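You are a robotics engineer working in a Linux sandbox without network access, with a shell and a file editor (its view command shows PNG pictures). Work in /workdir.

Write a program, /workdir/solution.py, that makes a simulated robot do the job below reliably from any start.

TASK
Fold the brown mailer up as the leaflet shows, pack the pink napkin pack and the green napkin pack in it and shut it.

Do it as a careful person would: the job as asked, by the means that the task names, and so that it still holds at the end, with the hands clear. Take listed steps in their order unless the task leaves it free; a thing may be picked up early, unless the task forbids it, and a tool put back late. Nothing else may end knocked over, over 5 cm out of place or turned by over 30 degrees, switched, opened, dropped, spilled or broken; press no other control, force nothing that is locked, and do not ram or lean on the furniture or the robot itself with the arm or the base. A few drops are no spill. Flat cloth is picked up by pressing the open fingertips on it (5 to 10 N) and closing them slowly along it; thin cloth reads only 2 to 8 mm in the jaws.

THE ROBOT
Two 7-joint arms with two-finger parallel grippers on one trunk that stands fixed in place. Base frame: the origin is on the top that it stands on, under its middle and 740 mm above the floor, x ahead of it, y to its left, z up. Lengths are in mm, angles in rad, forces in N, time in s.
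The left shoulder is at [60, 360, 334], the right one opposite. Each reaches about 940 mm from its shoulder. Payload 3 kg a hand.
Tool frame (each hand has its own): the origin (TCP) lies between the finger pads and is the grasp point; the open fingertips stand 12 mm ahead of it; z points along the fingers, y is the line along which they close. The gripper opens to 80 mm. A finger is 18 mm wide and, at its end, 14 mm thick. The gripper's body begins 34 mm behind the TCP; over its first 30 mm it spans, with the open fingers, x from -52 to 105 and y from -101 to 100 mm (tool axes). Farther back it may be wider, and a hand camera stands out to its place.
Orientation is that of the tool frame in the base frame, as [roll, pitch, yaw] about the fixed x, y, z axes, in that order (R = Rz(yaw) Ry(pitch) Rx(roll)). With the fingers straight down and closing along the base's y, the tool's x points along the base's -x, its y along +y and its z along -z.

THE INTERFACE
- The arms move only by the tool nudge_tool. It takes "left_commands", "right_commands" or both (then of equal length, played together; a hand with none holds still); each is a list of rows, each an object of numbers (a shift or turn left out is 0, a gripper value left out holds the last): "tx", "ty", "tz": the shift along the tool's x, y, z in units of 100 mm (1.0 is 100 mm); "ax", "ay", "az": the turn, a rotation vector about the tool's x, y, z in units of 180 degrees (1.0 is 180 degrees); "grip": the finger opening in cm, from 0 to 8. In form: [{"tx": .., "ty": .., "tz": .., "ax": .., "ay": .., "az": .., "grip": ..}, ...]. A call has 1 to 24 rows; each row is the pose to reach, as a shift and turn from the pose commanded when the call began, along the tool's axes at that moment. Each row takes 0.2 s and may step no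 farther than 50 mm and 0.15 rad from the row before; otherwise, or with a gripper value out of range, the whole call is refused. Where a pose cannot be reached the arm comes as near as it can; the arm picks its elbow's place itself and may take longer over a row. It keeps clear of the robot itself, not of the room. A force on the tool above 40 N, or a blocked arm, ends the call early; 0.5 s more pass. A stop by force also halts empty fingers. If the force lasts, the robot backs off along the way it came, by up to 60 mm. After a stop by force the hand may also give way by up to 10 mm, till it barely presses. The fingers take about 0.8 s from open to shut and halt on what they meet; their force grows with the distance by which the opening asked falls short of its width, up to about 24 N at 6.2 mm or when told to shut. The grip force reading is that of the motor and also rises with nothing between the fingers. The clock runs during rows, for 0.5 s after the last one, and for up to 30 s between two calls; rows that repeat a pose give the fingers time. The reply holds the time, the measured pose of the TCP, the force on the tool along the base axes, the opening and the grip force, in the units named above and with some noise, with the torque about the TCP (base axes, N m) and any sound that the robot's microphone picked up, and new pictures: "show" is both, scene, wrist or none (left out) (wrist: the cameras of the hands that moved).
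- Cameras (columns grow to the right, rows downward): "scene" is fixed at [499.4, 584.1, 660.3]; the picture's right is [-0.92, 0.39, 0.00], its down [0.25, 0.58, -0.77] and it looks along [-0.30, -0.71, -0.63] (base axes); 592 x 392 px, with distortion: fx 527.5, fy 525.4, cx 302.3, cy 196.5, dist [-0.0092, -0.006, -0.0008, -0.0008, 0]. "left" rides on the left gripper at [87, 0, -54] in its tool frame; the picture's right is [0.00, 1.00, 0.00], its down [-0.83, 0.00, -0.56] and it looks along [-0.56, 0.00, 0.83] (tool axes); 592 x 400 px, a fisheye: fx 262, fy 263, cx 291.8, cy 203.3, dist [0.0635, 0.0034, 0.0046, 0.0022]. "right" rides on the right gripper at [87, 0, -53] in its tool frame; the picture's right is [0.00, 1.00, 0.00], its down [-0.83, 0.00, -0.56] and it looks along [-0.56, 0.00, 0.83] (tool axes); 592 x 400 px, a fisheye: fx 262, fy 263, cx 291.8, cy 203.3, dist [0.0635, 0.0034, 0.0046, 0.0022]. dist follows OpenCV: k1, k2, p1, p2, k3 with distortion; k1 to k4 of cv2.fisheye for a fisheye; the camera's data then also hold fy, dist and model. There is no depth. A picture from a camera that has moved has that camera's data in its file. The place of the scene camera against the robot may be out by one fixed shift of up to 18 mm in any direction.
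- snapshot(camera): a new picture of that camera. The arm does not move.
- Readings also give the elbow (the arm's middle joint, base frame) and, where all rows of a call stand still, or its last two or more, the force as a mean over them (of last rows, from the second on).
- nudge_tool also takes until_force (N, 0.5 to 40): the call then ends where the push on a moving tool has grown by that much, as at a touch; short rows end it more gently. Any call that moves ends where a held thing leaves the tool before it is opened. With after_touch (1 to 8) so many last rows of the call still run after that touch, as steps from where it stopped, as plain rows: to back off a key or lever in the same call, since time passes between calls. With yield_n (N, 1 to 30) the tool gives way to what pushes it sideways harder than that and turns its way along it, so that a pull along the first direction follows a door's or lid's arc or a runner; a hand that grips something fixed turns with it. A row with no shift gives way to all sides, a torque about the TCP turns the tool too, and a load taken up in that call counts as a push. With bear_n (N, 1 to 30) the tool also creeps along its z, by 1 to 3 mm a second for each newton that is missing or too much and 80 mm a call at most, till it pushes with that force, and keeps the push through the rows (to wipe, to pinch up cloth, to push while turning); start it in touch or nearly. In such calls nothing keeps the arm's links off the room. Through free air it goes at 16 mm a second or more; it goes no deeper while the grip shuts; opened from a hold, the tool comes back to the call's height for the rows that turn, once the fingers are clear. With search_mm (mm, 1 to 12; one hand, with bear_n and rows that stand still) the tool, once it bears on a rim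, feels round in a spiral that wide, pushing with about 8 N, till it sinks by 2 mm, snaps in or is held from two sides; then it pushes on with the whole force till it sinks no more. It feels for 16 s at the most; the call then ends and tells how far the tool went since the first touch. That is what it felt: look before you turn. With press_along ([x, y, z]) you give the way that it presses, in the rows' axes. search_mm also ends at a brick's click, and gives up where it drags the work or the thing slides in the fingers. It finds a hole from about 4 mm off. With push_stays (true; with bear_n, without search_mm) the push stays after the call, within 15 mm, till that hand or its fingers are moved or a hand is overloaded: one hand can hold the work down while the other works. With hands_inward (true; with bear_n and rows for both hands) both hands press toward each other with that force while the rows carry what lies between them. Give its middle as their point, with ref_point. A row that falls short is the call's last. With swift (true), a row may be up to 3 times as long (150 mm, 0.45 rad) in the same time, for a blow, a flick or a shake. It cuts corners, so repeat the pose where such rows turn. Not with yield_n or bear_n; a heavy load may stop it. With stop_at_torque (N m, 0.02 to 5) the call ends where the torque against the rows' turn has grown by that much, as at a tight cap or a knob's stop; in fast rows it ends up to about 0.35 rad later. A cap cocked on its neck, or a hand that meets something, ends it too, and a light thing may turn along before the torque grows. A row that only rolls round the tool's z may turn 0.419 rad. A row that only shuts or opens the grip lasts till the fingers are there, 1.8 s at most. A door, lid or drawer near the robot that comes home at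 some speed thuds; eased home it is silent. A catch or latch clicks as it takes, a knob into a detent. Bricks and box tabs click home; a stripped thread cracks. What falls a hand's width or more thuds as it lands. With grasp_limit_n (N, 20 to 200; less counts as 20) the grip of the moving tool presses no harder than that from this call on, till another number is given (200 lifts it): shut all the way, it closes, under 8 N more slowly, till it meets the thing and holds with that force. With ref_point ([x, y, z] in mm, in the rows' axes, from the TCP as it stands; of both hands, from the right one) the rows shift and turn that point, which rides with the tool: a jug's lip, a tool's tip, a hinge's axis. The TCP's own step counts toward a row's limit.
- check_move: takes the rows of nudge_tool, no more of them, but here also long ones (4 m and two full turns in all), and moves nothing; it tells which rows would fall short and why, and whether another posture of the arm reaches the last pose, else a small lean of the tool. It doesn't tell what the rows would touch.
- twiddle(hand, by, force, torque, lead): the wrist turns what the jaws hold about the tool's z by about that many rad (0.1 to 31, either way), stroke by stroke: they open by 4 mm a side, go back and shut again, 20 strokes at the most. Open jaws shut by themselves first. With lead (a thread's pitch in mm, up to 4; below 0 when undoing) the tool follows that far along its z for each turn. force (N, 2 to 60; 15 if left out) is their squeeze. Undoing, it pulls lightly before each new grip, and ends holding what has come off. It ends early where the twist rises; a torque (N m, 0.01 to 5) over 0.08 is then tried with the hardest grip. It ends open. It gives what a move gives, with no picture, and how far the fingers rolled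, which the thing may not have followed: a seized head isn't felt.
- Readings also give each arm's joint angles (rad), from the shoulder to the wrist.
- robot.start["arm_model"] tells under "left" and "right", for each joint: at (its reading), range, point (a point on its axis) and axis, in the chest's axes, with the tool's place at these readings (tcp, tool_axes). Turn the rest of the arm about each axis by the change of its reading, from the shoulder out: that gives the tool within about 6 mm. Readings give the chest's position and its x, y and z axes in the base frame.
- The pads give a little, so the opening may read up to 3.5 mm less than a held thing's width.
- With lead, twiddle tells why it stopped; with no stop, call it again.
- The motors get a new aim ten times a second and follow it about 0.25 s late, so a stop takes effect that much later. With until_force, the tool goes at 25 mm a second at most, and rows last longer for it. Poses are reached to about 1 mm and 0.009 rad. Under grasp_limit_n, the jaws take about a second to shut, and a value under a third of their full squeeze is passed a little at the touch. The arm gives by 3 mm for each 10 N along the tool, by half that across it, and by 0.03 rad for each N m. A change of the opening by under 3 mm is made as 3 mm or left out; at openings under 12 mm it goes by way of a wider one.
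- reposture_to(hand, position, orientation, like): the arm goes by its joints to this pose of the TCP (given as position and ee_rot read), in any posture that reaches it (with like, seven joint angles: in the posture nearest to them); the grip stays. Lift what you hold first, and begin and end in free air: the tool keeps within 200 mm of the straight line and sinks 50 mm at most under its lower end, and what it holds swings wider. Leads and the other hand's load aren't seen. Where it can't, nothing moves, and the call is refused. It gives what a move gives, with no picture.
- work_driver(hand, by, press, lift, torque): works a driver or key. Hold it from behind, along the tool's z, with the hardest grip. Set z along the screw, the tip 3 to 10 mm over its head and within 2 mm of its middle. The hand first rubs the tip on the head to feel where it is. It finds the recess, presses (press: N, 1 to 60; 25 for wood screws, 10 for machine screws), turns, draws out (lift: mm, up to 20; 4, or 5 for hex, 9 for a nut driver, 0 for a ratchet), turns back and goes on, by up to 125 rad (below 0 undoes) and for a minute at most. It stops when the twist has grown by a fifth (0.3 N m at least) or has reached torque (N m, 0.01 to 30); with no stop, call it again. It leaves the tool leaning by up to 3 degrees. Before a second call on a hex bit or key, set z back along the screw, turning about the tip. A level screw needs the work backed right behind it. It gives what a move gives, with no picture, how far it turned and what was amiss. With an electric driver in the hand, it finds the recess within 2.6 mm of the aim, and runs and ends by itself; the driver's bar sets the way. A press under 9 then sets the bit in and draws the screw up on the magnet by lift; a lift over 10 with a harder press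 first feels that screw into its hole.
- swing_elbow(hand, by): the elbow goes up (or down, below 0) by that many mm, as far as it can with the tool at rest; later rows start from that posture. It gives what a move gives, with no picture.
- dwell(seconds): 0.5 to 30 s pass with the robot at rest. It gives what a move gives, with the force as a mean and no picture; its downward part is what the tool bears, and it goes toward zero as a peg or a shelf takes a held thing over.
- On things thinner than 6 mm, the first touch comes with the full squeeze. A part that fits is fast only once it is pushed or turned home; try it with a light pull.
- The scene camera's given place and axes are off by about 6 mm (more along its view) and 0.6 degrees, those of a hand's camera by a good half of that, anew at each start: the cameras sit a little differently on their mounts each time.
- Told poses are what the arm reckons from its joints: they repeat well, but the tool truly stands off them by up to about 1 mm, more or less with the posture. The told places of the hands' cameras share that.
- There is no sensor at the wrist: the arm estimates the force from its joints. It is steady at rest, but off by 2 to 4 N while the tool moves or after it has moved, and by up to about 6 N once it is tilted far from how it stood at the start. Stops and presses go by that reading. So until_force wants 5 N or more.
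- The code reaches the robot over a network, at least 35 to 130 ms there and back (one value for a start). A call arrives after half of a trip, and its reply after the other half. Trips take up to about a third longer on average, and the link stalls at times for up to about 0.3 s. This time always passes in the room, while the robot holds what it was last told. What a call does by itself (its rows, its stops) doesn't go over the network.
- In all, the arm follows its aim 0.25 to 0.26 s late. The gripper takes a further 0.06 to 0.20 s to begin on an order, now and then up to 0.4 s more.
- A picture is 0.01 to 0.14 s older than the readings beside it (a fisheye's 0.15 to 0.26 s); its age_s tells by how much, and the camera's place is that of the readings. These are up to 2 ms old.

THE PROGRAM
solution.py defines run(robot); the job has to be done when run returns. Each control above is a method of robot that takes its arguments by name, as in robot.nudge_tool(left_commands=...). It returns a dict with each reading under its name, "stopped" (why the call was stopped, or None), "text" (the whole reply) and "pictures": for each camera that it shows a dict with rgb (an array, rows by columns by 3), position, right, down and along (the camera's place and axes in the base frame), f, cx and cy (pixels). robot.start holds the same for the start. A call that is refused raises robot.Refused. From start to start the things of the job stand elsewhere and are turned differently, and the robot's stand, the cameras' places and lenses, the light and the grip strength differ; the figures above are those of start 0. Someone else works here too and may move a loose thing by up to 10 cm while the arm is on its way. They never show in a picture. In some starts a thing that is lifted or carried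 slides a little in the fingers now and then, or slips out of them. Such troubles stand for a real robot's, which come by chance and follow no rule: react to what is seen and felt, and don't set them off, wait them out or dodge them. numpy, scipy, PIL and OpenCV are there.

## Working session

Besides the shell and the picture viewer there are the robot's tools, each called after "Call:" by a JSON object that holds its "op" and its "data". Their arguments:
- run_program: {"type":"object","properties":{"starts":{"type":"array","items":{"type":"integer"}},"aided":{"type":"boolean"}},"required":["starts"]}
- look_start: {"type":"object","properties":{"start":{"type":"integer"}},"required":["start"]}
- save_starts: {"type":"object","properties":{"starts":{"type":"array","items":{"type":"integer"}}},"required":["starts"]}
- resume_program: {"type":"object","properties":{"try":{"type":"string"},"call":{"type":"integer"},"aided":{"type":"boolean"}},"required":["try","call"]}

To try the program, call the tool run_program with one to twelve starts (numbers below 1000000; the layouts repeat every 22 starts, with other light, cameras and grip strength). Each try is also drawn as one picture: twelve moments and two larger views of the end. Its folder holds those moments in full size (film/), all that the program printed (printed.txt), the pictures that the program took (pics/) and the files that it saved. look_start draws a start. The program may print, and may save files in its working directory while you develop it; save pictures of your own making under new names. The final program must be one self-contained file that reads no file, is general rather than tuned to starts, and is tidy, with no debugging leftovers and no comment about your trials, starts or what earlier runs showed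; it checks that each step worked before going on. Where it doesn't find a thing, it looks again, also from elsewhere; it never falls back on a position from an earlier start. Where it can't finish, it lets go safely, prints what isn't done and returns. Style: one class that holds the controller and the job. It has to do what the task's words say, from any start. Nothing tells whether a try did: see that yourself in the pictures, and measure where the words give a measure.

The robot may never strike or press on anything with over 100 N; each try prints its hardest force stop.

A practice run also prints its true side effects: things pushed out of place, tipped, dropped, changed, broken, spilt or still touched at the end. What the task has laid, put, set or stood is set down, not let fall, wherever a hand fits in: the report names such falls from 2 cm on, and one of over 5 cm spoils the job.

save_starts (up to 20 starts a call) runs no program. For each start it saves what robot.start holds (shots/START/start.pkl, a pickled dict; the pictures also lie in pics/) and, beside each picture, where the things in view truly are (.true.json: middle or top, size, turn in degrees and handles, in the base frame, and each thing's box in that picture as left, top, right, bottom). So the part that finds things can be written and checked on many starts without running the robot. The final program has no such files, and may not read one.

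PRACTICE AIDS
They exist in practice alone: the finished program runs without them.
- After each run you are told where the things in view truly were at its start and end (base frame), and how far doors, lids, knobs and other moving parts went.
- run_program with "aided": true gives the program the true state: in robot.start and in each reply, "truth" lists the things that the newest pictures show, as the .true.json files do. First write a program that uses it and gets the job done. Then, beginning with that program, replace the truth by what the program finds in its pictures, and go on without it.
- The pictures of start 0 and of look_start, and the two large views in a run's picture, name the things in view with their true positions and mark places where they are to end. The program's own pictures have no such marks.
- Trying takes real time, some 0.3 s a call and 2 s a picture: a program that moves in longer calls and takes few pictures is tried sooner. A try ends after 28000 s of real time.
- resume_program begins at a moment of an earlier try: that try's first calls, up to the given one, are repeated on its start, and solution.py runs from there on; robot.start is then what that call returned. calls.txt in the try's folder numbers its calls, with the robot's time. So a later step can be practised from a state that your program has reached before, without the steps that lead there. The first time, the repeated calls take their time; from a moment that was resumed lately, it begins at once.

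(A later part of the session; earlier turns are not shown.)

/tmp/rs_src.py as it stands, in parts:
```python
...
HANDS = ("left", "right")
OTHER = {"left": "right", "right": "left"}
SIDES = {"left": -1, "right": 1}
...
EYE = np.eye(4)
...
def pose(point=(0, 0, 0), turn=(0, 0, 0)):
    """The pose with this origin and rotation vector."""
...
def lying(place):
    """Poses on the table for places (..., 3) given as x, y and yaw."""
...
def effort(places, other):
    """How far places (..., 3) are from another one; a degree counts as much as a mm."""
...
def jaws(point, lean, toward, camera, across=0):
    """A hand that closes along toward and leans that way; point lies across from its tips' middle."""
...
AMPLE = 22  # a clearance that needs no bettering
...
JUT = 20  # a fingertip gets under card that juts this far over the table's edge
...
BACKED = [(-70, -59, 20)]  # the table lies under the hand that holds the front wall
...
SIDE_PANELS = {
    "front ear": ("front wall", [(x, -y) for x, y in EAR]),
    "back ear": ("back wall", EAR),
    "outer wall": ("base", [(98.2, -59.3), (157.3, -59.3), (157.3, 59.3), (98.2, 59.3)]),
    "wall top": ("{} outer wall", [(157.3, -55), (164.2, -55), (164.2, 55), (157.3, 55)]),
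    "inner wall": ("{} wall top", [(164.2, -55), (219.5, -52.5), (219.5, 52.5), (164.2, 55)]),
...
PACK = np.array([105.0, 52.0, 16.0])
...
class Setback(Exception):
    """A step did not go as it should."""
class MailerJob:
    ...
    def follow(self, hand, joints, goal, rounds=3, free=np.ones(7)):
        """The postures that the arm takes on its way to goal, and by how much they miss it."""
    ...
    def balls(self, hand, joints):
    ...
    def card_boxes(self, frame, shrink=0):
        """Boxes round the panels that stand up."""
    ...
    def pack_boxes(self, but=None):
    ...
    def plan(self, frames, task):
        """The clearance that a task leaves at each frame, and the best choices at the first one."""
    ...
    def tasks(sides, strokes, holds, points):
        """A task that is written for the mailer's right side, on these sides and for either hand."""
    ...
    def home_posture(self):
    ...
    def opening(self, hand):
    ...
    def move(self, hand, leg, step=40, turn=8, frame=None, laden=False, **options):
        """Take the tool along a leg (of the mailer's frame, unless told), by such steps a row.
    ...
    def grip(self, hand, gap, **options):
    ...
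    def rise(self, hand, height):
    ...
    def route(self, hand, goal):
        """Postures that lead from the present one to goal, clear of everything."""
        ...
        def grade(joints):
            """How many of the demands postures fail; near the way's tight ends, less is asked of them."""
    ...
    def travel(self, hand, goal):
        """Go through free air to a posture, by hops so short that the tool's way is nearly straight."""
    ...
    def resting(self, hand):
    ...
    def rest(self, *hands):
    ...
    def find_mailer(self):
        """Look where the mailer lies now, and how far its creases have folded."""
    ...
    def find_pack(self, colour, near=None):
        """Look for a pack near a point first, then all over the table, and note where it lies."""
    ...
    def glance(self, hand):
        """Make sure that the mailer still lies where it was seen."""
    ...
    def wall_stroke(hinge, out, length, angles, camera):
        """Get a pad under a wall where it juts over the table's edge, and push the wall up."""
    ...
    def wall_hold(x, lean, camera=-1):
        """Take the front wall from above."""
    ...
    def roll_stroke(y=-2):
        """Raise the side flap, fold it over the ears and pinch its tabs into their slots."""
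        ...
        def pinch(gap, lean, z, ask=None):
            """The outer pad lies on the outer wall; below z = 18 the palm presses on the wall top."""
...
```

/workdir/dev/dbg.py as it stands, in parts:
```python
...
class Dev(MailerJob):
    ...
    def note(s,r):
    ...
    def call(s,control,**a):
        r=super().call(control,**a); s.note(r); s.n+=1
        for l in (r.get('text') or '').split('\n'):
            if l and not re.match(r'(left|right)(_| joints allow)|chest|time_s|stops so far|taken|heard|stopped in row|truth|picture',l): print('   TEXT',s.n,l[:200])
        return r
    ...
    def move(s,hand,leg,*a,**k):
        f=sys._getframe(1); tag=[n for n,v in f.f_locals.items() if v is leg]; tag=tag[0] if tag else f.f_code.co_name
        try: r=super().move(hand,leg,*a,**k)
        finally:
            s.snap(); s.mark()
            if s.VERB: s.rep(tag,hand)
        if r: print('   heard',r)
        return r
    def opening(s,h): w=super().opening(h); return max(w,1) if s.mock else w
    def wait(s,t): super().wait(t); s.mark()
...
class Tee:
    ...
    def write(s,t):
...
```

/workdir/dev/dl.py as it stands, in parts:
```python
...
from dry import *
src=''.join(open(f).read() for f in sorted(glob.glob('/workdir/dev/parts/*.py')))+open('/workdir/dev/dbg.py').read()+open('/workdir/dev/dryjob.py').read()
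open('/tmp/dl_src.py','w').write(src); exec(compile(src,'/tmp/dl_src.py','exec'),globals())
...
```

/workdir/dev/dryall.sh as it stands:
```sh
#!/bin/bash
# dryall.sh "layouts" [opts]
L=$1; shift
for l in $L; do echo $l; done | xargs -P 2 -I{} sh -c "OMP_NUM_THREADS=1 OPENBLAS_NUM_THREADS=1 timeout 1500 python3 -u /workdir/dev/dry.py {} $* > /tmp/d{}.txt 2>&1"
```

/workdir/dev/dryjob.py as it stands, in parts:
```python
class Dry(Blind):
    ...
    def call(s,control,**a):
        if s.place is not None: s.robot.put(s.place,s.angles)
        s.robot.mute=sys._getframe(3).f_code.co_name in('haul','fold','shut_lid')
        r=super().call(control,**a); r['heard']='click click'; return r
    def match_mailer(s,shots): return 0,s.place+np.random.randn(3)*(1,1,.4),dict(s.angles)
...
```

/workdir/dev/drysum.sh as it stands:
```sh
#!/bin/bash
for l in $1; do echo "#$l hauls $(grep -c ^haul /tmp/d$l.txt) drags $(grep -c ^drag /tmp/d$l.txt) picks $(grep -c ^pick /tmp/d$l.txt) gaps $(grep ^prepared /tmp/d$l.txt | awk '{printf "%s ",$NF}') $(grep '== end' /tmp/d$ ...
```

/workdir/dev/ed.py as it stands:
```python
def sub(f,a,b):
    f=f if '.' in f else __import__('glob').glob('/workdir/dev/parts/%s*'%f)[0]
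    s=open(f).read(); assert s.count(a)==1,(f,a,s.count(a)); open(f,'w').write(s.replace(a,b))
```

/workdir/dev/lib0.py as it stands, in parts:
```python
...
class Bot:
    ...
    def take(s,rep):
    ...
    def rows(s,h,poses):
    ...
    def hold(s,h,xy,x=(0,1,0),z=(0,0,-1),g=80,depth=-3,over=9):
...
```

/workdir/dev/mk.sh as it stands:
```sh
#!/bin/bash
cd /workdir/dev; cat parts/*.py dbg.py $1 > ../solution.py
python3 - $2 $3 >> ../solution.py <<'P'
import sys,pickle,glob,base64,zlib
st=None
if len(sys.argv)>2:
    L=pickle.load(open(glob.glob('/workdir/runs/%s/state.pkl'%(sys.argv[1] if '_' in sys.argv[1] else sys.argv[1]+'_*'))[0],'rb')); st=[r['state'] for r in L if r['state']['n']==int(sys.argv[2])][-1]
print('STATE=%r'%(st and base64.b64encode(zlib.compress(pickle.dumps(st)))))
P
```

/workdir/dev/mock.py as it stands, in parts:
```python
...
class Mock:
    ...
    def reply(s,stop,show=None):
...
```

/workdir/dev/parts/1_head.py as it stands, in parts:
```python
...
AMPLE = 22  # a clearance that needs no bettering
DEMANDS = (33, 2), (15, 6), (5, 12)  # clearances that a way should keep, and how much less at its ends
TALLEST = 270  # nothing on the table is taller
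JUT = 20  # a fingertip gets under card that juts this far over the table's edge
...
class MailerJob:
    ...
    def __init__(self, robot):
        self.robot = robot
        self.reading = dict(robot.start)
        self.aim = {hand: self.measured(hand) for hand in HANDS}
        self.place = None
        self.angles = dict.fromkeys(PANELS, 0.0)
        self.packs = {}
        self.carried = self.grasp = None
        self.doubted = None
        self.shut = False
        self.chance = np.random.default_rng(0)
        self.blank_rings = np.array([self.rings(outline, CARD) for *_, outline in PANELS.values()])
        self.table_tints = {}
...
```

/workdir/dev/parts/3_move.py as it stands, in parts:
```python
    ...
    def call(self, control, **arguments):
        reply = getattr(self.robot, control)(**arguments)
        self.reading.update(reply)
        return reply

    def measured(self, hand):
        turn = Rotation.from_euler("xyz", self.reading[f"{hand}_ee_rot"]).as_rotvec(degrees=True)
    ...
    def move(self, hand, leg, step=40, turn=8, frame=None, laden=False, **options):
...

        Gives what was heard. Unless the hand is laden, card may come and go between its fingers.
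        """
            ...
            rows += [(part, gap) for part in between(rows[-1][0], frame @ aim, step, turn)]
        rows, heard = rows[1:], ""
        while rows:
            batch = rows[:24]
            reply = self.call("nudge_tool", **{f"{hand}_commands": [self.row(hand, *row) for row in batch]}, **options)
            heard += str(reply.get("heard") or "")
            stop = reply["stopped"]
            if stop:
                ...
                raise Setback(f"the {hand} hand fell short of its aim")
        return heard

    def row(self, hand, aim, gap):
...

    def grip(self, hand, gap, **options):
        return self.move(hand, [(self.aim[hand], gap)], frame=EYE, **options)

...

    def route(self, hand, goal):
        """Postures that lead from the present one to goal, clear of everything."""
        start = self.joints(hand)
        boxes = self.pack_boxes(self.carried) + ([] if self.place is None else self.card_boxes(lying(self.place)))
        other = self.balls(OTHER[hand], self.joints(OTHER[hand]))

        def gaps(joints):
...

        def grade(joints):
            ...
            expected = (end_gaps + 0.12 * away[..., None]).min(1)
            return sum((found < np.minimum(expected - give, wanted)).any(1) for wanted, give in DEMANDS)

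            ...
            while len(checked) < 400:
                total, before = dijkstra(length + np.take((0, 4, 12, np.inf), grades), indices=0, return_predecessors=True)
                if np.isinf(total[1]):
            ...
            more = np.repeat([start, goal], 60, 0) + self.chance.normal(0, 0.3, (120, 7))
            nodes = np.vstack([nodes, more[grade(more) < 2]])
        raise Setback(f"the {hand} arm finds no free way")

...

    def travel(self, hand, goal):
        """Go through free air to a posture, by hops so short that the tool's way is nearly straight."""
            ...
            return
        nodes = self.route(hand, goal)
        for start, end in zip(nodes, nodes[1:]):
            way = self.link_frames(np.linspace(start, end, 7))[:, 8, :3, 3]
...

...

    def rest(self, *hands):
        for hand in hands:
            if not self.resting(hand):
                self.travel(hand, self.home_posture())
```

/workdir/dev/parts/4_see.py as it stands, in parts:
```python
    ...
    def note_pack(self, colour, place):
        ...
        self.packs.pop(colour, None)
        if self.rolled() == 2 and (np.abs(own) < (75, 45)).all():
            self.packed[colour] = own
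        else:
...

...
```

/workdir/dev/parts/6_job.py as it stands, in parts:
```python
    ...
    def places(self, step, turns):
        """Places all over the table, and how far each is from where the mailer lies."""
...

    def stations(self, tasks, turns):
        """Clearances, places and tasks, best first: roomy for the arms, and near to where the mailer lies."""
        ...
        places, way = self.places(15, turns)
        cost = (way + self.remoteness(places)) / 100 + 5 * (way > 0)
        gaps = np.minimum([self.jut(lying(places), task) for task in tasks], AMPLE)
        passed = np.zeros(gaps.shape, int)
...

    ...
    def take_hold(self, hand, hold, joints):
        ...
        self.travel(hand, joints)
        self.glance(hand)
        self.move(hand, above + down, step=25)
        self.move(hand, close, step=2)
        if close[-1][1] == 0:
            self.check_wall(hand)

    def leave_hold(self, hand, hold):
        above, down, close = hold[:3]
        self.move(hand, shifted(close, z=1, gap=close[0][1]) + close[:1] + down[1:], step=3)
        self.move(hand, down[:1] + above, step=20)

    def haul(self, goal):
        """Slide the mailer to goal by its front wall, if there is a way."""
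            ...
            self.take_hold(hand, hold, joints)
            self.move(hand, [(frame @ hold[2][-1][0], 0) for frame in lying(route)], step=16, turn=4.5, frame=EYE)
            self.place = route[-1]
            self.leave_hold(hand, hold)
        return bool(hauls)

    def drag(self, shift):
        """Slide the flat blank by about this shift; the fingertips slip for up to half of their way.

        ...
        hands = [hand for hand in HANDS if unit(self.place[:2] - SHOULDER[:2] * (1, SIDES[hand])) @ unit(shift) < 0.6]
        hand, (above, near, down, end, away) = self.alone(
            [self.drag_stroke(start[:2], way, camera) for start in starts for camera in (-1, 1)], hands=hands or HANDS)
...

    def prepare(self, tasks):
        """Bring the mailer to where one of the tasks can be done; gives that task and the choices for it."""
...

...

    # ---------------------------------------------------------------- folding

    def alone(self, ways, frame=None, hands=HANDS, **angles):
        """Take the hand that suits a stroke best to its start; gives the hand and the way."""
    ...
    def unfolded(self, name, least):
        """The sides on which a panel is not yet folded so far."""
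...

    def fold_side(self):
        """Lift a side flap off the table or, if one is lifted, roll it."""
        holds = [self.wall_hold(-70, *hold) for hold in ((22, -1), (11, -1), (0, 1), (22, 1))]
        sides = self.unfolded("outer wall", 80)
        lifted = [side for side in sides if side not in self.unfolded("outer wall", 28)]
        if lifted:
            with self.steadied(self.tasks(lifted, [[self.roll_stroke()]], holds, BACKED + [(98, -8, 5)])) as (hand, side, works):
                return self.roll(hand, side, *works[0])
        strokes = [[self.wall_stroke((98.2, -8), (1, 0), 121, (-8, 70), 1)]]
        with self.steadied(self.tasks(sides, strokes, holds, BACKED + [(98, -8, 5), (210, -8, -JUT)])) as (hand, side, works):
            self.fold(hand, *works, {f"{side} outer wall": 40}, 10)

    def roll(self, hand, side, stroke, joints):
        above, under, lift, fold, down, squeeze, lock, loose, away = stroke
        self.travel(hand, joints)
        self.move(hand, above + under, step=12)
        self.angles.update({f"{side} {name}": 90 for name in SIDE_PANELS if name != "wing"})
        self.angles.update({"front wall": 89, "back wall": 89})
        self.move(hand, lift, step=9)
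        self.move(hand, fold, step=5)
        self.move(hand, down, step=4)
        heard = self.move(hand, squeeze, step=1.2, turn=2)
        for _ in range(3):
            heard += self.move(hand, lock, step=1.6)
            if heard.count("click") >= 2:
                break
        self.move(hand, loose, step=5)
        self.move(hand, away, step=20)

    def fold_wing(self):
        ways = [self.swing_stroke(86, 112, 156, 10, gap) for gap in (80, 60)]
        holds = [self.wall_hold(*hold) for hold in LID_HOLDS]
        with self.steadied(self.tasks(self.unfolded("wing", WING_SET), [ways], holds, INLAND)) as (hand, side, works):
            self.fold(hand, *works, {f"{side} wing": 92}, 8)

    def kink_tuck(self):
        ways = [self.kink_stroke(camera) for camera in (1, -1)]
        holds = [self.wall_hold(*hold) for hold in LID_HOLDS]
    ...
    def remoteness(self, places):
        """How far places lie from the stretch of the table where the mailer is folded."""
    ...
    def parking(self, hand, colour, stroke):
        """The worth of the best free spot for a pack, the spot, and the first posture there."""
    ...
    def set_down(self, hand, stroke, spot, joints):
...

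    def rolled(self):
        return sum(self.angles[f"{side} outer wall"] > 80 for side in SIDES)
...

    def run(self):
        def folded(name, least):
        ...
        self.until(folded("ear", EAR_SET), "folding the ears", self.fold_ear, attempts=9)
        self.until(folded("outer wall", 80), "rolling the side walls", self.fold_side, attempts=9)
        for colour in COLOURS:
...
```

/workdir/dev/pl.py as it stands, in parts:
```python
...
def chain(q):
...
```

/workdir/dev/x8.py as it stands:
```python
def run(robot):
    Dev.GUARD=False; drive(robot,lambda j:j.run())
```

```bash
cd /workdir/dev; cp -r parts old/parts_056; cat > /tmp/e.py <<'E'
from ed import sub
sub('1','''DEMANDS = (33, 2), (15, 6), (5, 12)  # clearances that a way should keep, and how much less at its ends
''','''# The clearances that a way should keep, how much less at its ends, and what a hop costs that keeps no more.
DEMANDS = (33, 2, 0), (15, 6, 4), (5, 12, 12), (-20, 35, 40)
''')
sub('2','''        self.doubted = None
''','''        self.holds = {}
        self.doubted = self.station = None
        self.failures = []
        self.clicks = 0
        self.bent, self.locked = set(), set()
''')
sub('3','''        self.reading.update(reply)
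        return reply
''','''        self.reading.update(reply)
        self.clicks += str(reply.get("heard")).count("click")
        return reply
''')
sub('3','''        Gives what was heard. Unless the hand is laden''','''        Unless the hand is laden''')
sub('3','''        rows, heard = rows[1:], ""
''','''        rows = rows[1:]
''')
sub('3','''            heard += str(reply.get("heard") or "")
''','')
sub('3','''        return heard
''','')
sub('3','''        return self.move(hand, [(self.aim[hand], gap)], frame=EYE, **options)''','''        self.move(hand, [(self.aim[hand], gap)], frame=EYE)''')
sub('3','def grip(self, hand, gap, **options)','def grip(self, hand, gap)')
sub('3','''    def route(self, hand, goal):
        """Postures that lead from the present one to goal, clear of everything."""
        start = self.joints(hand)
        boxes = self.pack_boxes(self.carried) + ([] if self.place is None else self.card_boxes(lying(self.place)))
        other = self.balls(OTHER[hand], self.joints(OTHER[hand]))
''','''    def route(self, hand, start, goal, other, place, demands):
        """Postures that lead from start to goal, clear of the other arm and of the mailer at place; or None."""
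        boxes = self.pack_boxes(self.carried) + ([] if place is None else self.card_boxes(lying(place)))
        other = self.balls(OTHER[hand], other)
        costs = np.array([cost for *_, cost in demands] + [np.inf])
''')
sub('3','for wanted, give in DEMANDS)','for wanted, give, _ in demands)')
sub('3','length + np.take((0, 4, 12, np.inf), grades)','length + costs[grades]')
sub('3','''more[grade(more) < 2]])
        raise Setback(f"the {hand} arm finds no free way")''','''more[grade(more) < 2]])
        return None''')
sub('3','''    def travel(self, hand, goal):''','''    def travel(self, hand, goal, demands=DEMANDS[:3]):''')
sub('3','''        nodes = self.route(hand, goal)
''','''        nodes = self.route(hand, self.joints(hand), goal, self.joints(OTHER[hand]), self.place, demands)
        if nodes is None:
            raise Setback(f"the {hand} arm finds no free way")
''')
sub('3','''    def rest(self, *hands):
        for hand in hands:
            if not self.resting(hand):
                self.travel(hand, self.home_posture())''','''    def rest(self, *hands, demands=DEMANDS[:3]):
        for hand in hands:
            if not self.resting(hand):
                self.travel(hand, self.home_posture(), demands)''')
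# job
sub('6','''        cost = (way + self.remoteness(places)) / 100 + 5 * (way > 0)
''','''        cost = (way + self.remoteness(places)) / 100 + 5 * (way > 0) + 14 * self.jinxed(places)
''')
sub('6','''    def stations(self, tasks, turns):''','''    def jinxed(self, places):
        """How often the present step has failed near these places."""
        return sum(effort(places, place) < 45 for place in self.failures)

    def stations(self, tasks, turns):''')
sub('6','''        self.glance(hand)
        self.move(hand, above + down, step=25)
        self.move(hand, close, step=2)
''','''        self.glance(hand)
        self.move(hand, above + down, step=25)
        self.holds[hand] = hold
        self.move(hand, close, step=2)
''')
sub('6','''    def leave_hold(self, hand, hold):
        above, down, close = hold[:3]
''','''    def leave_hold(self, hand):
        above, down, close = self.holds.pop(hand)[:3]
''')
sub('6','''            self.move(hand, [(frame @ hold[2][-1][0], 0) for frame in lying(route)], step=16, turn=4.5, frame=EYE)
            self.place = route[-1]
            self.leave_hold(hand, hold)
''','''            held = hold[2][-1][0]
            try:
                self.move(hand, [(frame @ held, 0) for frame in lying(route)], step=16, turn=4.5, frame=EYE)
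            finally:
                frame = self.aim[hand] @ np.linalg.inv(held)
                self.place = np.append(frame[:2, 3], np.degrees(np.arctan2(frame[1, 0], frame[0, 0])))
            self.leave_hold(hand)
''')
sub('6','''        hand, (above, near, down, end, away) = self.alone(''','''        hand, (above, near, down, end, _) = self.alone(''')
a=open('parts/6_job.py').read()
i=a.index('    def prepare(self, tasks):'); k=a.index('    # ---------------------------------------------------------------- folding')
a=a[:i]+'''    def choices(self, place, task):
        """The choices for a task at a place, or None if the working arm would not get past the holding one."""
        (hold, joints), *works = choices = self.plan(lying(place)[None], task)[1]
        if hold:
            joints = self.follow(OTHER[task.hand], joints, lying(place) @ hold[-1][-1][0], 8)[0]
            if self.route(task.hand, self.home_posture(), works[0][1], joints, place, DEMANDS[:2]) is None:
                return None
        return choices

    def prepare(self, tasks):
        """Bring the mailer to where one of the tasks can be done; gives that task and the choices for it."""
        flat, wanted = self.angles["front wall"] < 68, AMPLE / 2
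        for moves in range(12 if flat else 4):
            gap, task = max(((self.plan(lying(self.place)[None], task)[0][0], task) for task in tasks),
                            key=lambda plan: plan[0])
            here = [(gap, self.place, task)] * bool(gap > wanted and (moves or not self.jinxed(self.place)))
            stations = itertools.chain(here, self.stations(tasks, [0] if flat else range(-180, 180, 15)))
            for gap, place, task in itertools.islice(stations, 8):
                wanted, choices = min(AMPLE / 2, gap / 3), self.choices(place, task)
                if choices and np.array_equal(place, self.place):
                    self.station = place
                    return task, choices
                if choices and (self.drag((place - self.place)[:2]) if flat else self.haul(place)):
                    break
            else:
                break
            self.find_mailer()
        raise Setback("there is no place where the arms can do the next step")

    @contextmanager
    def steadied(self, tasks):
        """While one hand holds the mailer, gives the other hand, its side, and its strokes with their postures."""
        task, ((hold, joints), *works) = self.prepare(tasks)
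        holder = OTHER[task.hand]
        self.rest(task.hand)
        self.take_hold(holder, hold, joints)
        self.move(holder, hold[3], step=2)
        yield task.hand, task.side, works
        self.rest(task.hand)
        self.leave_hold(holder)

'''+a[k:]
i=a.index('    def fold_side(self):'); k=a.index('    def fold_wing(self):')
a=a[:i]+'''    def fold_side(self):
        """Lift a side flap off the table or, if one is lifted, roll it."""
        holds = [self.wall_hold(-70, *hold) for hold in ((22, -1), (11, -1), (0, 1), (22, 1))]
        points = BACKED + [(98, -8, 5)]
        sides = [side for side in SIDES if side not in self.locked]
        bent = [side for side in sides if side in self.bent]
        lifted = bent or [side for side in sides if side not in self.unfolded("outer wall", 28)]
        if lifted:
            with self.steadied(self.tasks(lifted, [[self.roll_stroke(bool(bent))]], holds, points)) as (hand, side, works):
                return self.roll(hand, side, *works[0])
        strokes = [[self.wall_stroke((98.2, -8), (1, 0), 121, (-8, 70), 1)]]
        with self.steadied(self.tasks(sides, strokes, holds, points + [(210, -8, -JUT)])) as (hand, side, works):
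            self.fold(hand, *works, {f"{side} outer wall": 40}, 10)

    def roll(self, hand, side, stroke, joints):
        above, under, lift, fold, down, squeeze, lock, loose, away = stroke
        self.travel(hand, joints)
        self.move(hand, above + under, step=12)
        self.angles.update({f"{side} {name}": 90 for name in SIDE_PANELS if name != "wing"})
        self.angles.update({"front wall": 89, "back wall": 89})
        self.move(hand, lift, step=9)
        self.bent.add(side)
        self.move(hand, fold, step=5)
        self.move(hand, down, step=4)
        self.clicks = 0
        self.move(hand, squeeze, step=1.2, turn=2)
        for _ in range(4):
            with suppress(Setback):
                self.move(hand, lock, step=1.6)
            if self.clicks >= 2:
                break
        if self.clicks:
            self.locked.add(side)
        self.move(hand, loose, step=5)
        self.move(hand, away, step=20)

'''+a[k:]
i=a.index('    def rolled(self):'); k=a.index('    def run(self):')
a=a[:i]+'''    def free(self, hand):
        """Have a hand give up what it holds and draw back."""
        if hand in self.holds:
            self.leave_hold(hand)
        elif self.carried and hand == self.grasp[0] and abs(self.opening(hand) - PACK[1]) < 9:
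            stroke = self.grasp[1]
            self.rise(hand, max(0, 120 - self.aim[hand][2, 3]))
            self.set_down(hand, stroke, *self.parking(hand, self.carried, stroke)[1:])
        elif self.aim[hand][2, 3] < 200:
            back = [(self.aim[hand] @ pose((0, 0, -1)), min(80, self.opening(hand) + 24))]
            self.move(hand, back * 4 + [(back[0][0] @ pose((0, 0, -45)), None)], step=10, frame=EYE)
            self.rise(hand, np.clip(140 - self.aim[hand][2, 3], 0, 70))

    def let_go(self):
        """Free both hands, the one that holds the mailer last, and take them to rest."""
        hands = sorted(HANDS, key=lambda hand: hand in self.holds)
        for hand in hands:
            with suppress(Setback):
                self.free(hand)
            if self.grasp and hand == self.grasp[0]:
                self.carried = None
            with suppress(Setback):
                self.rest(hand)
        for demands, hand in itertools.product((DEMANDS[:3], DEMANDS), hands):
            with suppress(Setback):
                self.rest(hand, demands=demands)

    def until(self, done, what, action, colour=None, attempts=4):
        """Repeat an action until the pictures show that it has worked."""
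        self.failures = []
        for _ in range(attempts):
            if done():
                return
            self.station = None
            try:
                action(colour) if colour else action()
            except Setback as setback:
                print(f"Setback ({what}): {setback}.")
                self.failures += [] if self.station is None else [self.station]
                near = min((self.aim[hand][:3, 3] for hand in HANDS), key=lambda point: point[2] + 999 * (point[2] > 335))[:2]
                self.let_go()
                if colour:
                    self.find_pack(colour, near)
            else:
                if colour and not self.locked:
                    continue
            self.find_mailer()
        if not done():
            raise Setback(f"{what} did not work")

'''+a[k:]
open('parts/6_job.py','w').write(a)
sub('6','''        self.until(folded("outer wall", 80), "rolling''','''        self.until(lambda: len(self.locked) == 2, "rolling''')
sub('4','if self.rolled() == 2 and','if len(self.locked) == 2 and')
E
python3 /tmp/e.py; grep -n "Refused\|rolled" parts/*.py
```

```text
parts/2_arm.py:42:        """Elbow-up postures for goal, with the upper arm rolled by swivel."""
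parts/3_move.py:68:        rolled = [np.append(joints[:6], roll) for joints in high for roll in (start[6], goal[6])]
parts/3_move.py:69:        return np.vstack([*lifted, rolled])
parts/3_move.py:118:        except self.robot.Refused:
parts/4_see.py:295:        if self.rolled() == 2 and (np.abs(own) < (75, 45)).all():
parts/6_job.py:417:    def rolled(self):
parts/6_job.py:432:            except (Setback, self.robot.Refused) as setback:
parts/6_job.py:443:            except (Setback, self.robot.Refused) as setback:
parts/6_job.py:450:                if colour and not self.rolled():Traceback (most recent call last):
  File "/tmp/e.py", line 1, in <module>
    from ed import sub
ModuleNotFoundError: No module named 'ed'
```

```bash
cd /workdir/dev; cat >> /tmp/e.py <<'E'
sub('3','''        reply = getattr(self.robot, control)(**arguments)
''','''        try:
            reply = getattr(self.robot, control)(**arguments)
        except self.robot.Refused as refusal:
            raise Setback(f"{control} was refused: {refusal}") from refusal
''')
sub('3','''        except self.robot.Refused:
            self.move(''','''        except Setback:
            self.move(''')
sub('5','''    def roll_stroke(y=-2):
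        """Raise the side flap, fold it over the ears and pinch its tabs into their slots."""
''','''    def roll_stroke(bent, y=-2):
        """Raise the side flap, fold it over the ears and pinch its tabs into their slots.

        A flap that is bent already is raised by one finger while the other one comes down on it.
        """
''')
sub('5','''        squeeze = [pinch(gap, lean, 24)''','''        if bent:
            under, lift, fold, down = ([(jaws((x, y, z), lean, (1, 0), 1, gap / 2), gap) for x, z, lean, gap in leg] for leg in (
                [(185, 30, 38, 56)], [(140, 34, 38, 56), (112, 43, 38, 56)], [(100, 45, 38, 56), (100, 42, 20, 48)],
                [(100, 36, 0, 44), (100, 26, 0, 38)]))
        squeeze = [pinch(gap, lean, 24)''')
E
PYTHONPATH=. python3 /tmp/e.py; grep -n "Refused\|rolled" parts/*.py
python3 - <<'E'
a=open('/workdir/dev/dbg.py').read()
a=a.replace("        if r: print('   heard',r)\n        return r\n","")
a=a.replace("        try: r=super().move(hand,leg,*a,**k)","        try: super().move(hand,leg,*a,**k)")
a=a.replace("        r=super().call(control,**a); s.note(r); s.n+=1\n","        r=super().call(control,**a); s.note(r); s.n+=1\n        if r.get('heard'): print('   heard',r['heard'])\n")
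open('/workdir/dev/dbg.py','w').write(a)
a=open('/workdir/dev/dryjob.py').read()
a=a.replace("r['heard']='click click'; return r","s.clicks+=2; return r")
open('/workdir/dev/dryjob.py','w').write(a)
E
cat x9.py; ls ck; sed -n 80,135p mock.py | cut -c1-240; sed -n 145,168p mock.py | cut -c1-240
```

```text
parts/2_arm.py:42:        """Elbow-up postures for goal, with the upper arm rolled by swivel."""
parts/3_move.py:68:        rolled = [np.append(joints[:6], roll) for joints in high for roll in (start[6], goal[6])]
parts/3_move.py:69:        return np.vstack([*lifted, rolled])
parts/3_move.py:118:        except self.robot.Refused:
parts/4_see.py:295:        if self.rolled() == 2 and (np.abs(own) < (75, 45)).all():
parts/6_job.py:417:    def rolled(self):
parts/6_job.py:432:            except (Setback, self.robot.Refused) as setback:
parts/6_job.py:443:            except (Setback, self.robot.Refused) as setback:
parts/6_job.py:450:                if colour and not self.rolled():
EDGES={'end':(222.5,0,180,50),'rear':(192,53.8,-92.6,12),'front':(192,-53.8,92.6,12),'bear':(148,82,180,0),'fear':(148,-82,180,0),'fw':(45,-116.7,90,50),'tuck':(0,283.3,-90,70),'wr':(114,213.6,-110.4,0),'wo':(134.5,187,180,0)}
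def trial(j,name,side,slant,length,lean,z=1.,rho=150):
    j.place=p0=j.true_place(); x,y,b,gap=EDGES[name]
    if side<0: x,b=-x,180-b
    n=np.array(cos_sin(b)); f=np.array(cos_sin(b+slant)); c=np.array([0,57.]); r=np.array([x,y])-c
    w=(r[0]*f[1]-r[1]*f[0])/rho**2+1e-9; centre=c+np.array([-f[1],f[0]])/w; ang=np.degrees(length/np.linalg.norm(centre-(x,y)))*np.sign(w)
    frames=[about((*centre,0),(0,0,ang*k)) for k in np.linspace(0,1,5)]
    cs,sn=cos_sin(lean); ways=[]
    for cam in (1,-1):
        T=tipped((*(np.array([x,y])-9*cs*n),z+9*abs(sn)),lean*cam,cam*n); d=[(T,gap)]; e=[(F@T,gap) for F in frames]; back=-12*n
        ways.append([shifted(d,*back,80),shifted(d,*back,10),shifted(d,*back),e,shifted(e,*back/3)+shifted(e,*back/3,80)])
    try: hand,(a,b_,d,e,u)=j.alone(ways)
    except Setback as s: print(name,side,s); return
    j.move(hand,a+b_,step=25); j.move(hand,d,step=4); F0=j.reading[hand+'_contact_force']; z0=(j.measured(hand)-j.aim[hand])[2,3]
    j.move(hand,e,step=10); F=j.reading[hand+'_contact_force']; j.move(hand,u,step=20); j.note(j.robot.snapshot(camera='scene'))
    got=np.linalg.inv(lying(p0))@lying(j.true_place()); show=lambda T:np.append(carry(T,np.array([[0,57,0.]]))[0,:2]-c,np.degrees(np.arctan2(T[1,0],T[0,0])))
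    print(name,side,'slant',slant,'lean',lean,'z',z,hand,'want',show(frames[-1]),'got',show(got),'dz%.1f'%z0,np.round(F0),np.round(F),j.true_place(),{short(k):v for k,v in j.true_angles().items() if abs(v)>1}); j.place=j.true_place()
def go(j):
    j.rise('right',90)
    trial(j,'rear',-1,0,80,20)
    trial(j,'rear',1,0,100,20)
    trial(j,'rear',-1,20,100,0)
    trial(j,'rear',1,20,100,0)
    trial(j,'fw',1,0,100,20)
    trial(j,'end',-1,15,100,20,z=1.8)
    trial(j,'fear',1,0,100,20,z=0.2)
    trial(j,'front',1,-20,100,-20)
def run(robot): drive(robot,go,verb=0,quiet=False)
B.pkl
F.pkl
L.pkl
S1.pkl
S2.pkl
T.pkl
TK.pkl
W1.pkl
W2.pkl
creasing.pkl
end.pkl
folding.pkl
laying.pkl
packing.pkl
raising.pkl
rolling.pkl
shutting.pkl
    def __init__(s,start,par=None,pose=None,edge=None,warn=12):
        s.lay=start%22; s.par={**PAR,**(par or {})}; s.m=m=mujoco.MjModel.from_xml_string(build(s.par)); s.d=d=mujoco.MjData(m); s.warn=warn; s.edge=edge or EDGE[start%22]
        a=m.joint('base').dofadr[0]; m.dof_damping[a:a+6]=[2,2,2,.02,.02,.02]; mujoco.mj_setConst(m,d)
        st=pickle.load(open(f'/workdir/shots/{start}/start.pkl','rb'))
        T={t['name']:t for k in (start%22,start%22+22) for t in json.load(open(f'/workdir/shots/{k}/pics/000_scene.true.json'))['things']}
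        for n,k in (('base','brown mailer'),('pink','pink napkin pack'),('green','green napkin pack')):
            c,y=list(T[k]['centre']),T[k]['yaw']
            if n=='base':
                c[2]=1.5
                if pose is not None: c[:2],y=pose[:2],pose[2]
            d.joint(n).qpos=[*np.array(c)/1000,*quat(Rot.from_euler('z',y,degrees=True).as_matrix())]
        d.mocap_pos[m.body('table').mocapid[0]]=[((edge or EDGE[start%22])-380)/1000,0,-.015]
        s.q={};s.cmd={};s.grip={}
        for h in ('left','right'):
            s.q[h]=np.array(st[h+'_joint angles']); F=fk(h,s.q[h])[8]; s.cmd[h]=(F[:3,3],F[:3,:3]); s.grip[h]=80
            d.joint(h).qpos=[*F[:3,3]/1000,*quat(F[:3,:3])]; s.aim(h,*s.cmd[h])
            for k in (1,-1): d.joint(f'{h}_f{k}').qpos=.04; d.actuator(f'{h}_f{k}').ctrl=.04
            s.links(h)
        s.names=[n for n in PAN if n!='base']; s.adr=np.array([m.joint(n).qposadr[0] for n in s.names]); s.vadr=np.array([m.joint(n).dofadr[0] for n in s.names])
        s.rest=np.zeros(len(s.names))
        gid=lambda p:[i for i in range(m.ngeom) if m.geom(i).name.startswith(p)]
        arm={h:[i for i in gid(h+'_') ] for h in ('left','right')}; nm=lambda i:m.geom(i).name
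        s.pairs=[(a,b) for a in arm['left'] for b in arm['right'] if not('_l0' in nm(a) and '_l0' in nm(b))]
        card=[m.geom(n).id for n in PAN]
        for h in arm:
            for a in arm[h]:
                n=nm(a)[len(h):]
                if n[:3] in('_l0','_l1','_l2'): continue
                s.pairs+=[(a,b) for b in gid('post')]
                if n[:2]!='_f': s.pairs.append((a,m.geom('table').id))
                if n[:3] not in ('_l3','_l4'): s.pairs+=[(a,b) for b in gid(h+'_l0')+gid(h+'_l1')+gid(h+'_l2')]
                if n[:2]=='_l': s.pairs+=[(a,b) for b in card]
        s.pairs=np.array(s.pairs)
        s.bore={}; s.locked=set(); s.frames=[]; s.log={}; s.touch={}; s.low={}; s.ncall=0; s.faces={}
        mujoco.mj_forward(m,d); s.start={**s.reply(None),'pictures':st['pictures'],'arm_model':st['arm_model']}
    def load(s,run,t):
        import glob
        st={};T={}
        for r in pickle.load(open(glob.glob(f'/workdir/runs/{run}*')[0]+'/log.pkl','rb')):
            if r.get('time_s',0)<=t+.01: st.update(r); T.update({x['name']:x for x in r.get('truth',[])})
        d=s.d
        for n,k in (('base','brown mailer'),('pink','pink napkin pack'),('green','green napkin pack')):
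            if k in T: d.joint(n).qpos=[*np.array(T[k]['centre'][:2])/1000,.0015 if n=='base' else T[k]['centre'][2]/1000,*quat(Rot.from_euler('z',T[k]['yaw'],degrees=True).as_matrix())]
        for i,n in enumerate(s.names): d.qpos[s.adr[i]]=s.rest[i]=np.radians(T.get('brown mailer '+n,{}).get('now',0))
        for h in s.q:
            s.q[h]=np.array(st[h+'_joint angles']); p=np.array(st[h+'_position']); R=Rot.from_euler('xyz',st[h+'_ee_rot']).as_matrix(); s.cmd[h]=(p,R); s.grip[h]=g=st[h+'_gripper_width']
            d.joint(h).qpos=[*p/1000,*quat(R)]; s.aim(h,p,R); s.links(h)
            for k in (1,-1): d.joint(f'{h}_f{k}').qpos=g/2000; d.actuator(f'{h}_f{k}').ctrl=g/2000
        for h,c in st.get('cmd',{}).items(): s.cmd[h]=c; s.aim(h,*c)
        s.plastic(); mujoco.mj_forward(s.m,d); s.start={**s.start,**s.reply(None)}
    def put(s,place=None,angles={},packs={}):
        d=s.d
        for n,pl,z in [('base',place,1.5)]+[(c,v,8) for c,v in packs.items()]:
            if pl is not None: d.joint(n).qpos=[pl[0]/1000,pl[1]/1000,z/1000,*quat(Rot.from_euler('z',pl[2],degrees=True).as_matrix())]
        for n,a in angles.items():
            i=s.names.index(n.replace('tuck','tuck flap').replace('wing','lid wing')); d.qpos[s.adr[i]]=s.rest[i]=np.radians(a)
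    def plastic(s):
        q=s.d.qpos[s.adr]; y=np.radians(s.par['yld']); w=np.maximum(y,.405*np.abs(q))
        s.rest+=(np.clip(s.rest,q-w,q+w)-s.rest)*.01/s.par['tau']
        e=s.rest-q
        if s.par['soft']: e=e*y/np.maximum(y,np.abs(s.rest)*.68)
        s.m.qpos_spring[s.adr]=q+np.clip(e,-y,y)
        if s.par.get('lock'):
            for i,n in enumerate(s.names):
                if 'wall' in n or 'ear' in n: s.m.qpos_spring[s.adr[i]]=s.rest[i]=np.pi/2; s.m.jnt_stiffness[s.m.joint(n).id]=20; s.m.dof_damping[s.vadr[i]]=1
    def clear(s):
        m,d=s.m,s.d; a,b=s.pairs.T
        near=np.linalg.norm(d.geom_xpos[a]-d.geom_xpos[b],axis=1)-m.geom_rbound[a]-m.geom_rbound[b]<s.warn/1000
        for i,j in s.pairs[near]:
            x=mujoco.mj_geomDistance(m,d,i,j,s.warn/1000+.001,None)*1000
            if x<s.warn and x!=0:
                k=m.geom(i).name+'|'+m.geom(j).name
                if k.endswith('table') and x>s.warn/3: continue
                s.log[k]=min(s.log.get(k,99),round(x))
        f=np.zeros(6)
        for i,c in enumerate(d.contact[:d.ncon]):
            n=[m.geom(c.geom1).name,m.geom(c.geom2).name]
            if any('_' in x for x in n):
                mujoco.mj_contactForce(m,d,i,f); k='|'.join(sorted(x.replace('_f-1','_f').replace('_f1','_f') for x in n)); s.touch[k]=max(s.touch.get(k,0),round(f[0],1))
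    def dump(s,f,state=None): pickle.dump(dict(state=state,bore=s.bore,qpos=s.d.qpos.copy(),ctrl=s.d.ctrl.copy(),mp=s.d.mocap_pos.copy(),mq=s.d.mocap_quat.copy(),rest=s.rest.copy(),q=dict(s.q),cmd=dict(s.cmd),grip=dict(s.grip)),open(f,'wb')Traceback (most recent call last):
  File "/tmp/e.py", line 6, in <module>
    sub('2','''        self.doubted = None
    ~~~^^^^^^^^^^^^^^^^^^^^^^^^^^^^^^^^^^^
    ''','''        self.holds = {}
    ^^^^^^^^^^^^^^^^^^^^^^^^^^^^^^
    ...<3 lines>...
            self.bent, self.locked = set(), set()
            ^^^^^^^^^^^^^^^^^^^^^^^^^^^^^^^^^^^^^
    ''')
    ^^^^
  File "/workdir/dev/ed.py", line 3, in sub
    s=open(f).read(); assert s.count(a)==1,(f,a,s.count(a)); open(f,'w').write(s.replace(a,b))
                             ^^^^^^^^^^^^^
AssertionError: ('/workdir/dev/parts/2_arm.py', '        self.doubted = None\n', 0)
```

```bash
cd /workdir/dev; cp old/parts_056/* parts/; sed -i "s/^sub('2','''        self.doubted = None/sub('1','''        self.doubted = None/" /tmp/e.py; PYTHONPATH=. python3 /tmp/e.py; grep -n "Refused\|rolled" parts/*.py; diff -r old/parts_056 parts | grep -c '^[<>]'
```

```text
parts/2_arm.py:42:        """Elbow-up postures for goal, with the upper arm rolled by swivel."""
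parts/3_move.py:6:        except self.robot.Refused as refusal:
parts/3_move.py:70:        rolled = [np.append(joints[:6], roll) for joints in high for roll in (start[6], goal[6])]
parts/3_move.py:71:        return np.vstack([*lifted, rolled])
193
```

```bash
cd /workdir/dev; time ./dryall.sh "17 14"; ./drysum.sh "17 14" 8 2>/dev/null
```

```text
#17 hauls 9 drags 1 picks 4 gaps 31 25 27 20 22 22 28 23 21 8 15 15 6 8 26   call 573 t1303 cpu277
      !! {'right q5': 2.86}
      !! {'right q5': 2.86, 'left_l5_1|right_l6_0': 3.0, 'left_l5_2|right_l6_0': 3.0}
      !! {'right q5': 2.85, 'left_l5_1|right_l6_0': -7.0, 'left_l5_2|right_l6_0': -7.0}
#14 hauls 12 drags 2 picks 3 gaps 18 21 21 20 23 21 24 21 28 8 15 12 5 8 19   call 624 t1427 cpu261
      !! {'left_l6_0|right_l5_2': 4.0}
      !! {'right_l6_0|tuck flap': -2.0}
      !! {'right q3': 2.86, 'right short': 5.0, 'right q4': 3.04}
      !! {'right_l6_0|tuck flap': -4.0}
      !! {'right_l5_2|post2': 5.0}
      !! {'right_palm|post2': 3.0}
real	4m43.271s
user	8m51.596s
sys	0m7.618s
```

```bash
cd /workdir/dev; ./mk.sh x8.py; mkdir -p old/parts_056b; cp parts/* old/parts_056b/; cp /tmp/d17.txt /tmp/d17_a.txt; nohup ./dryall.sh "0 1 2 3 4 5 6 7 8 9 10 11 12 13 15 16 18 21" > /dev/null 2>&1 &
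```

```text
(no output)
```

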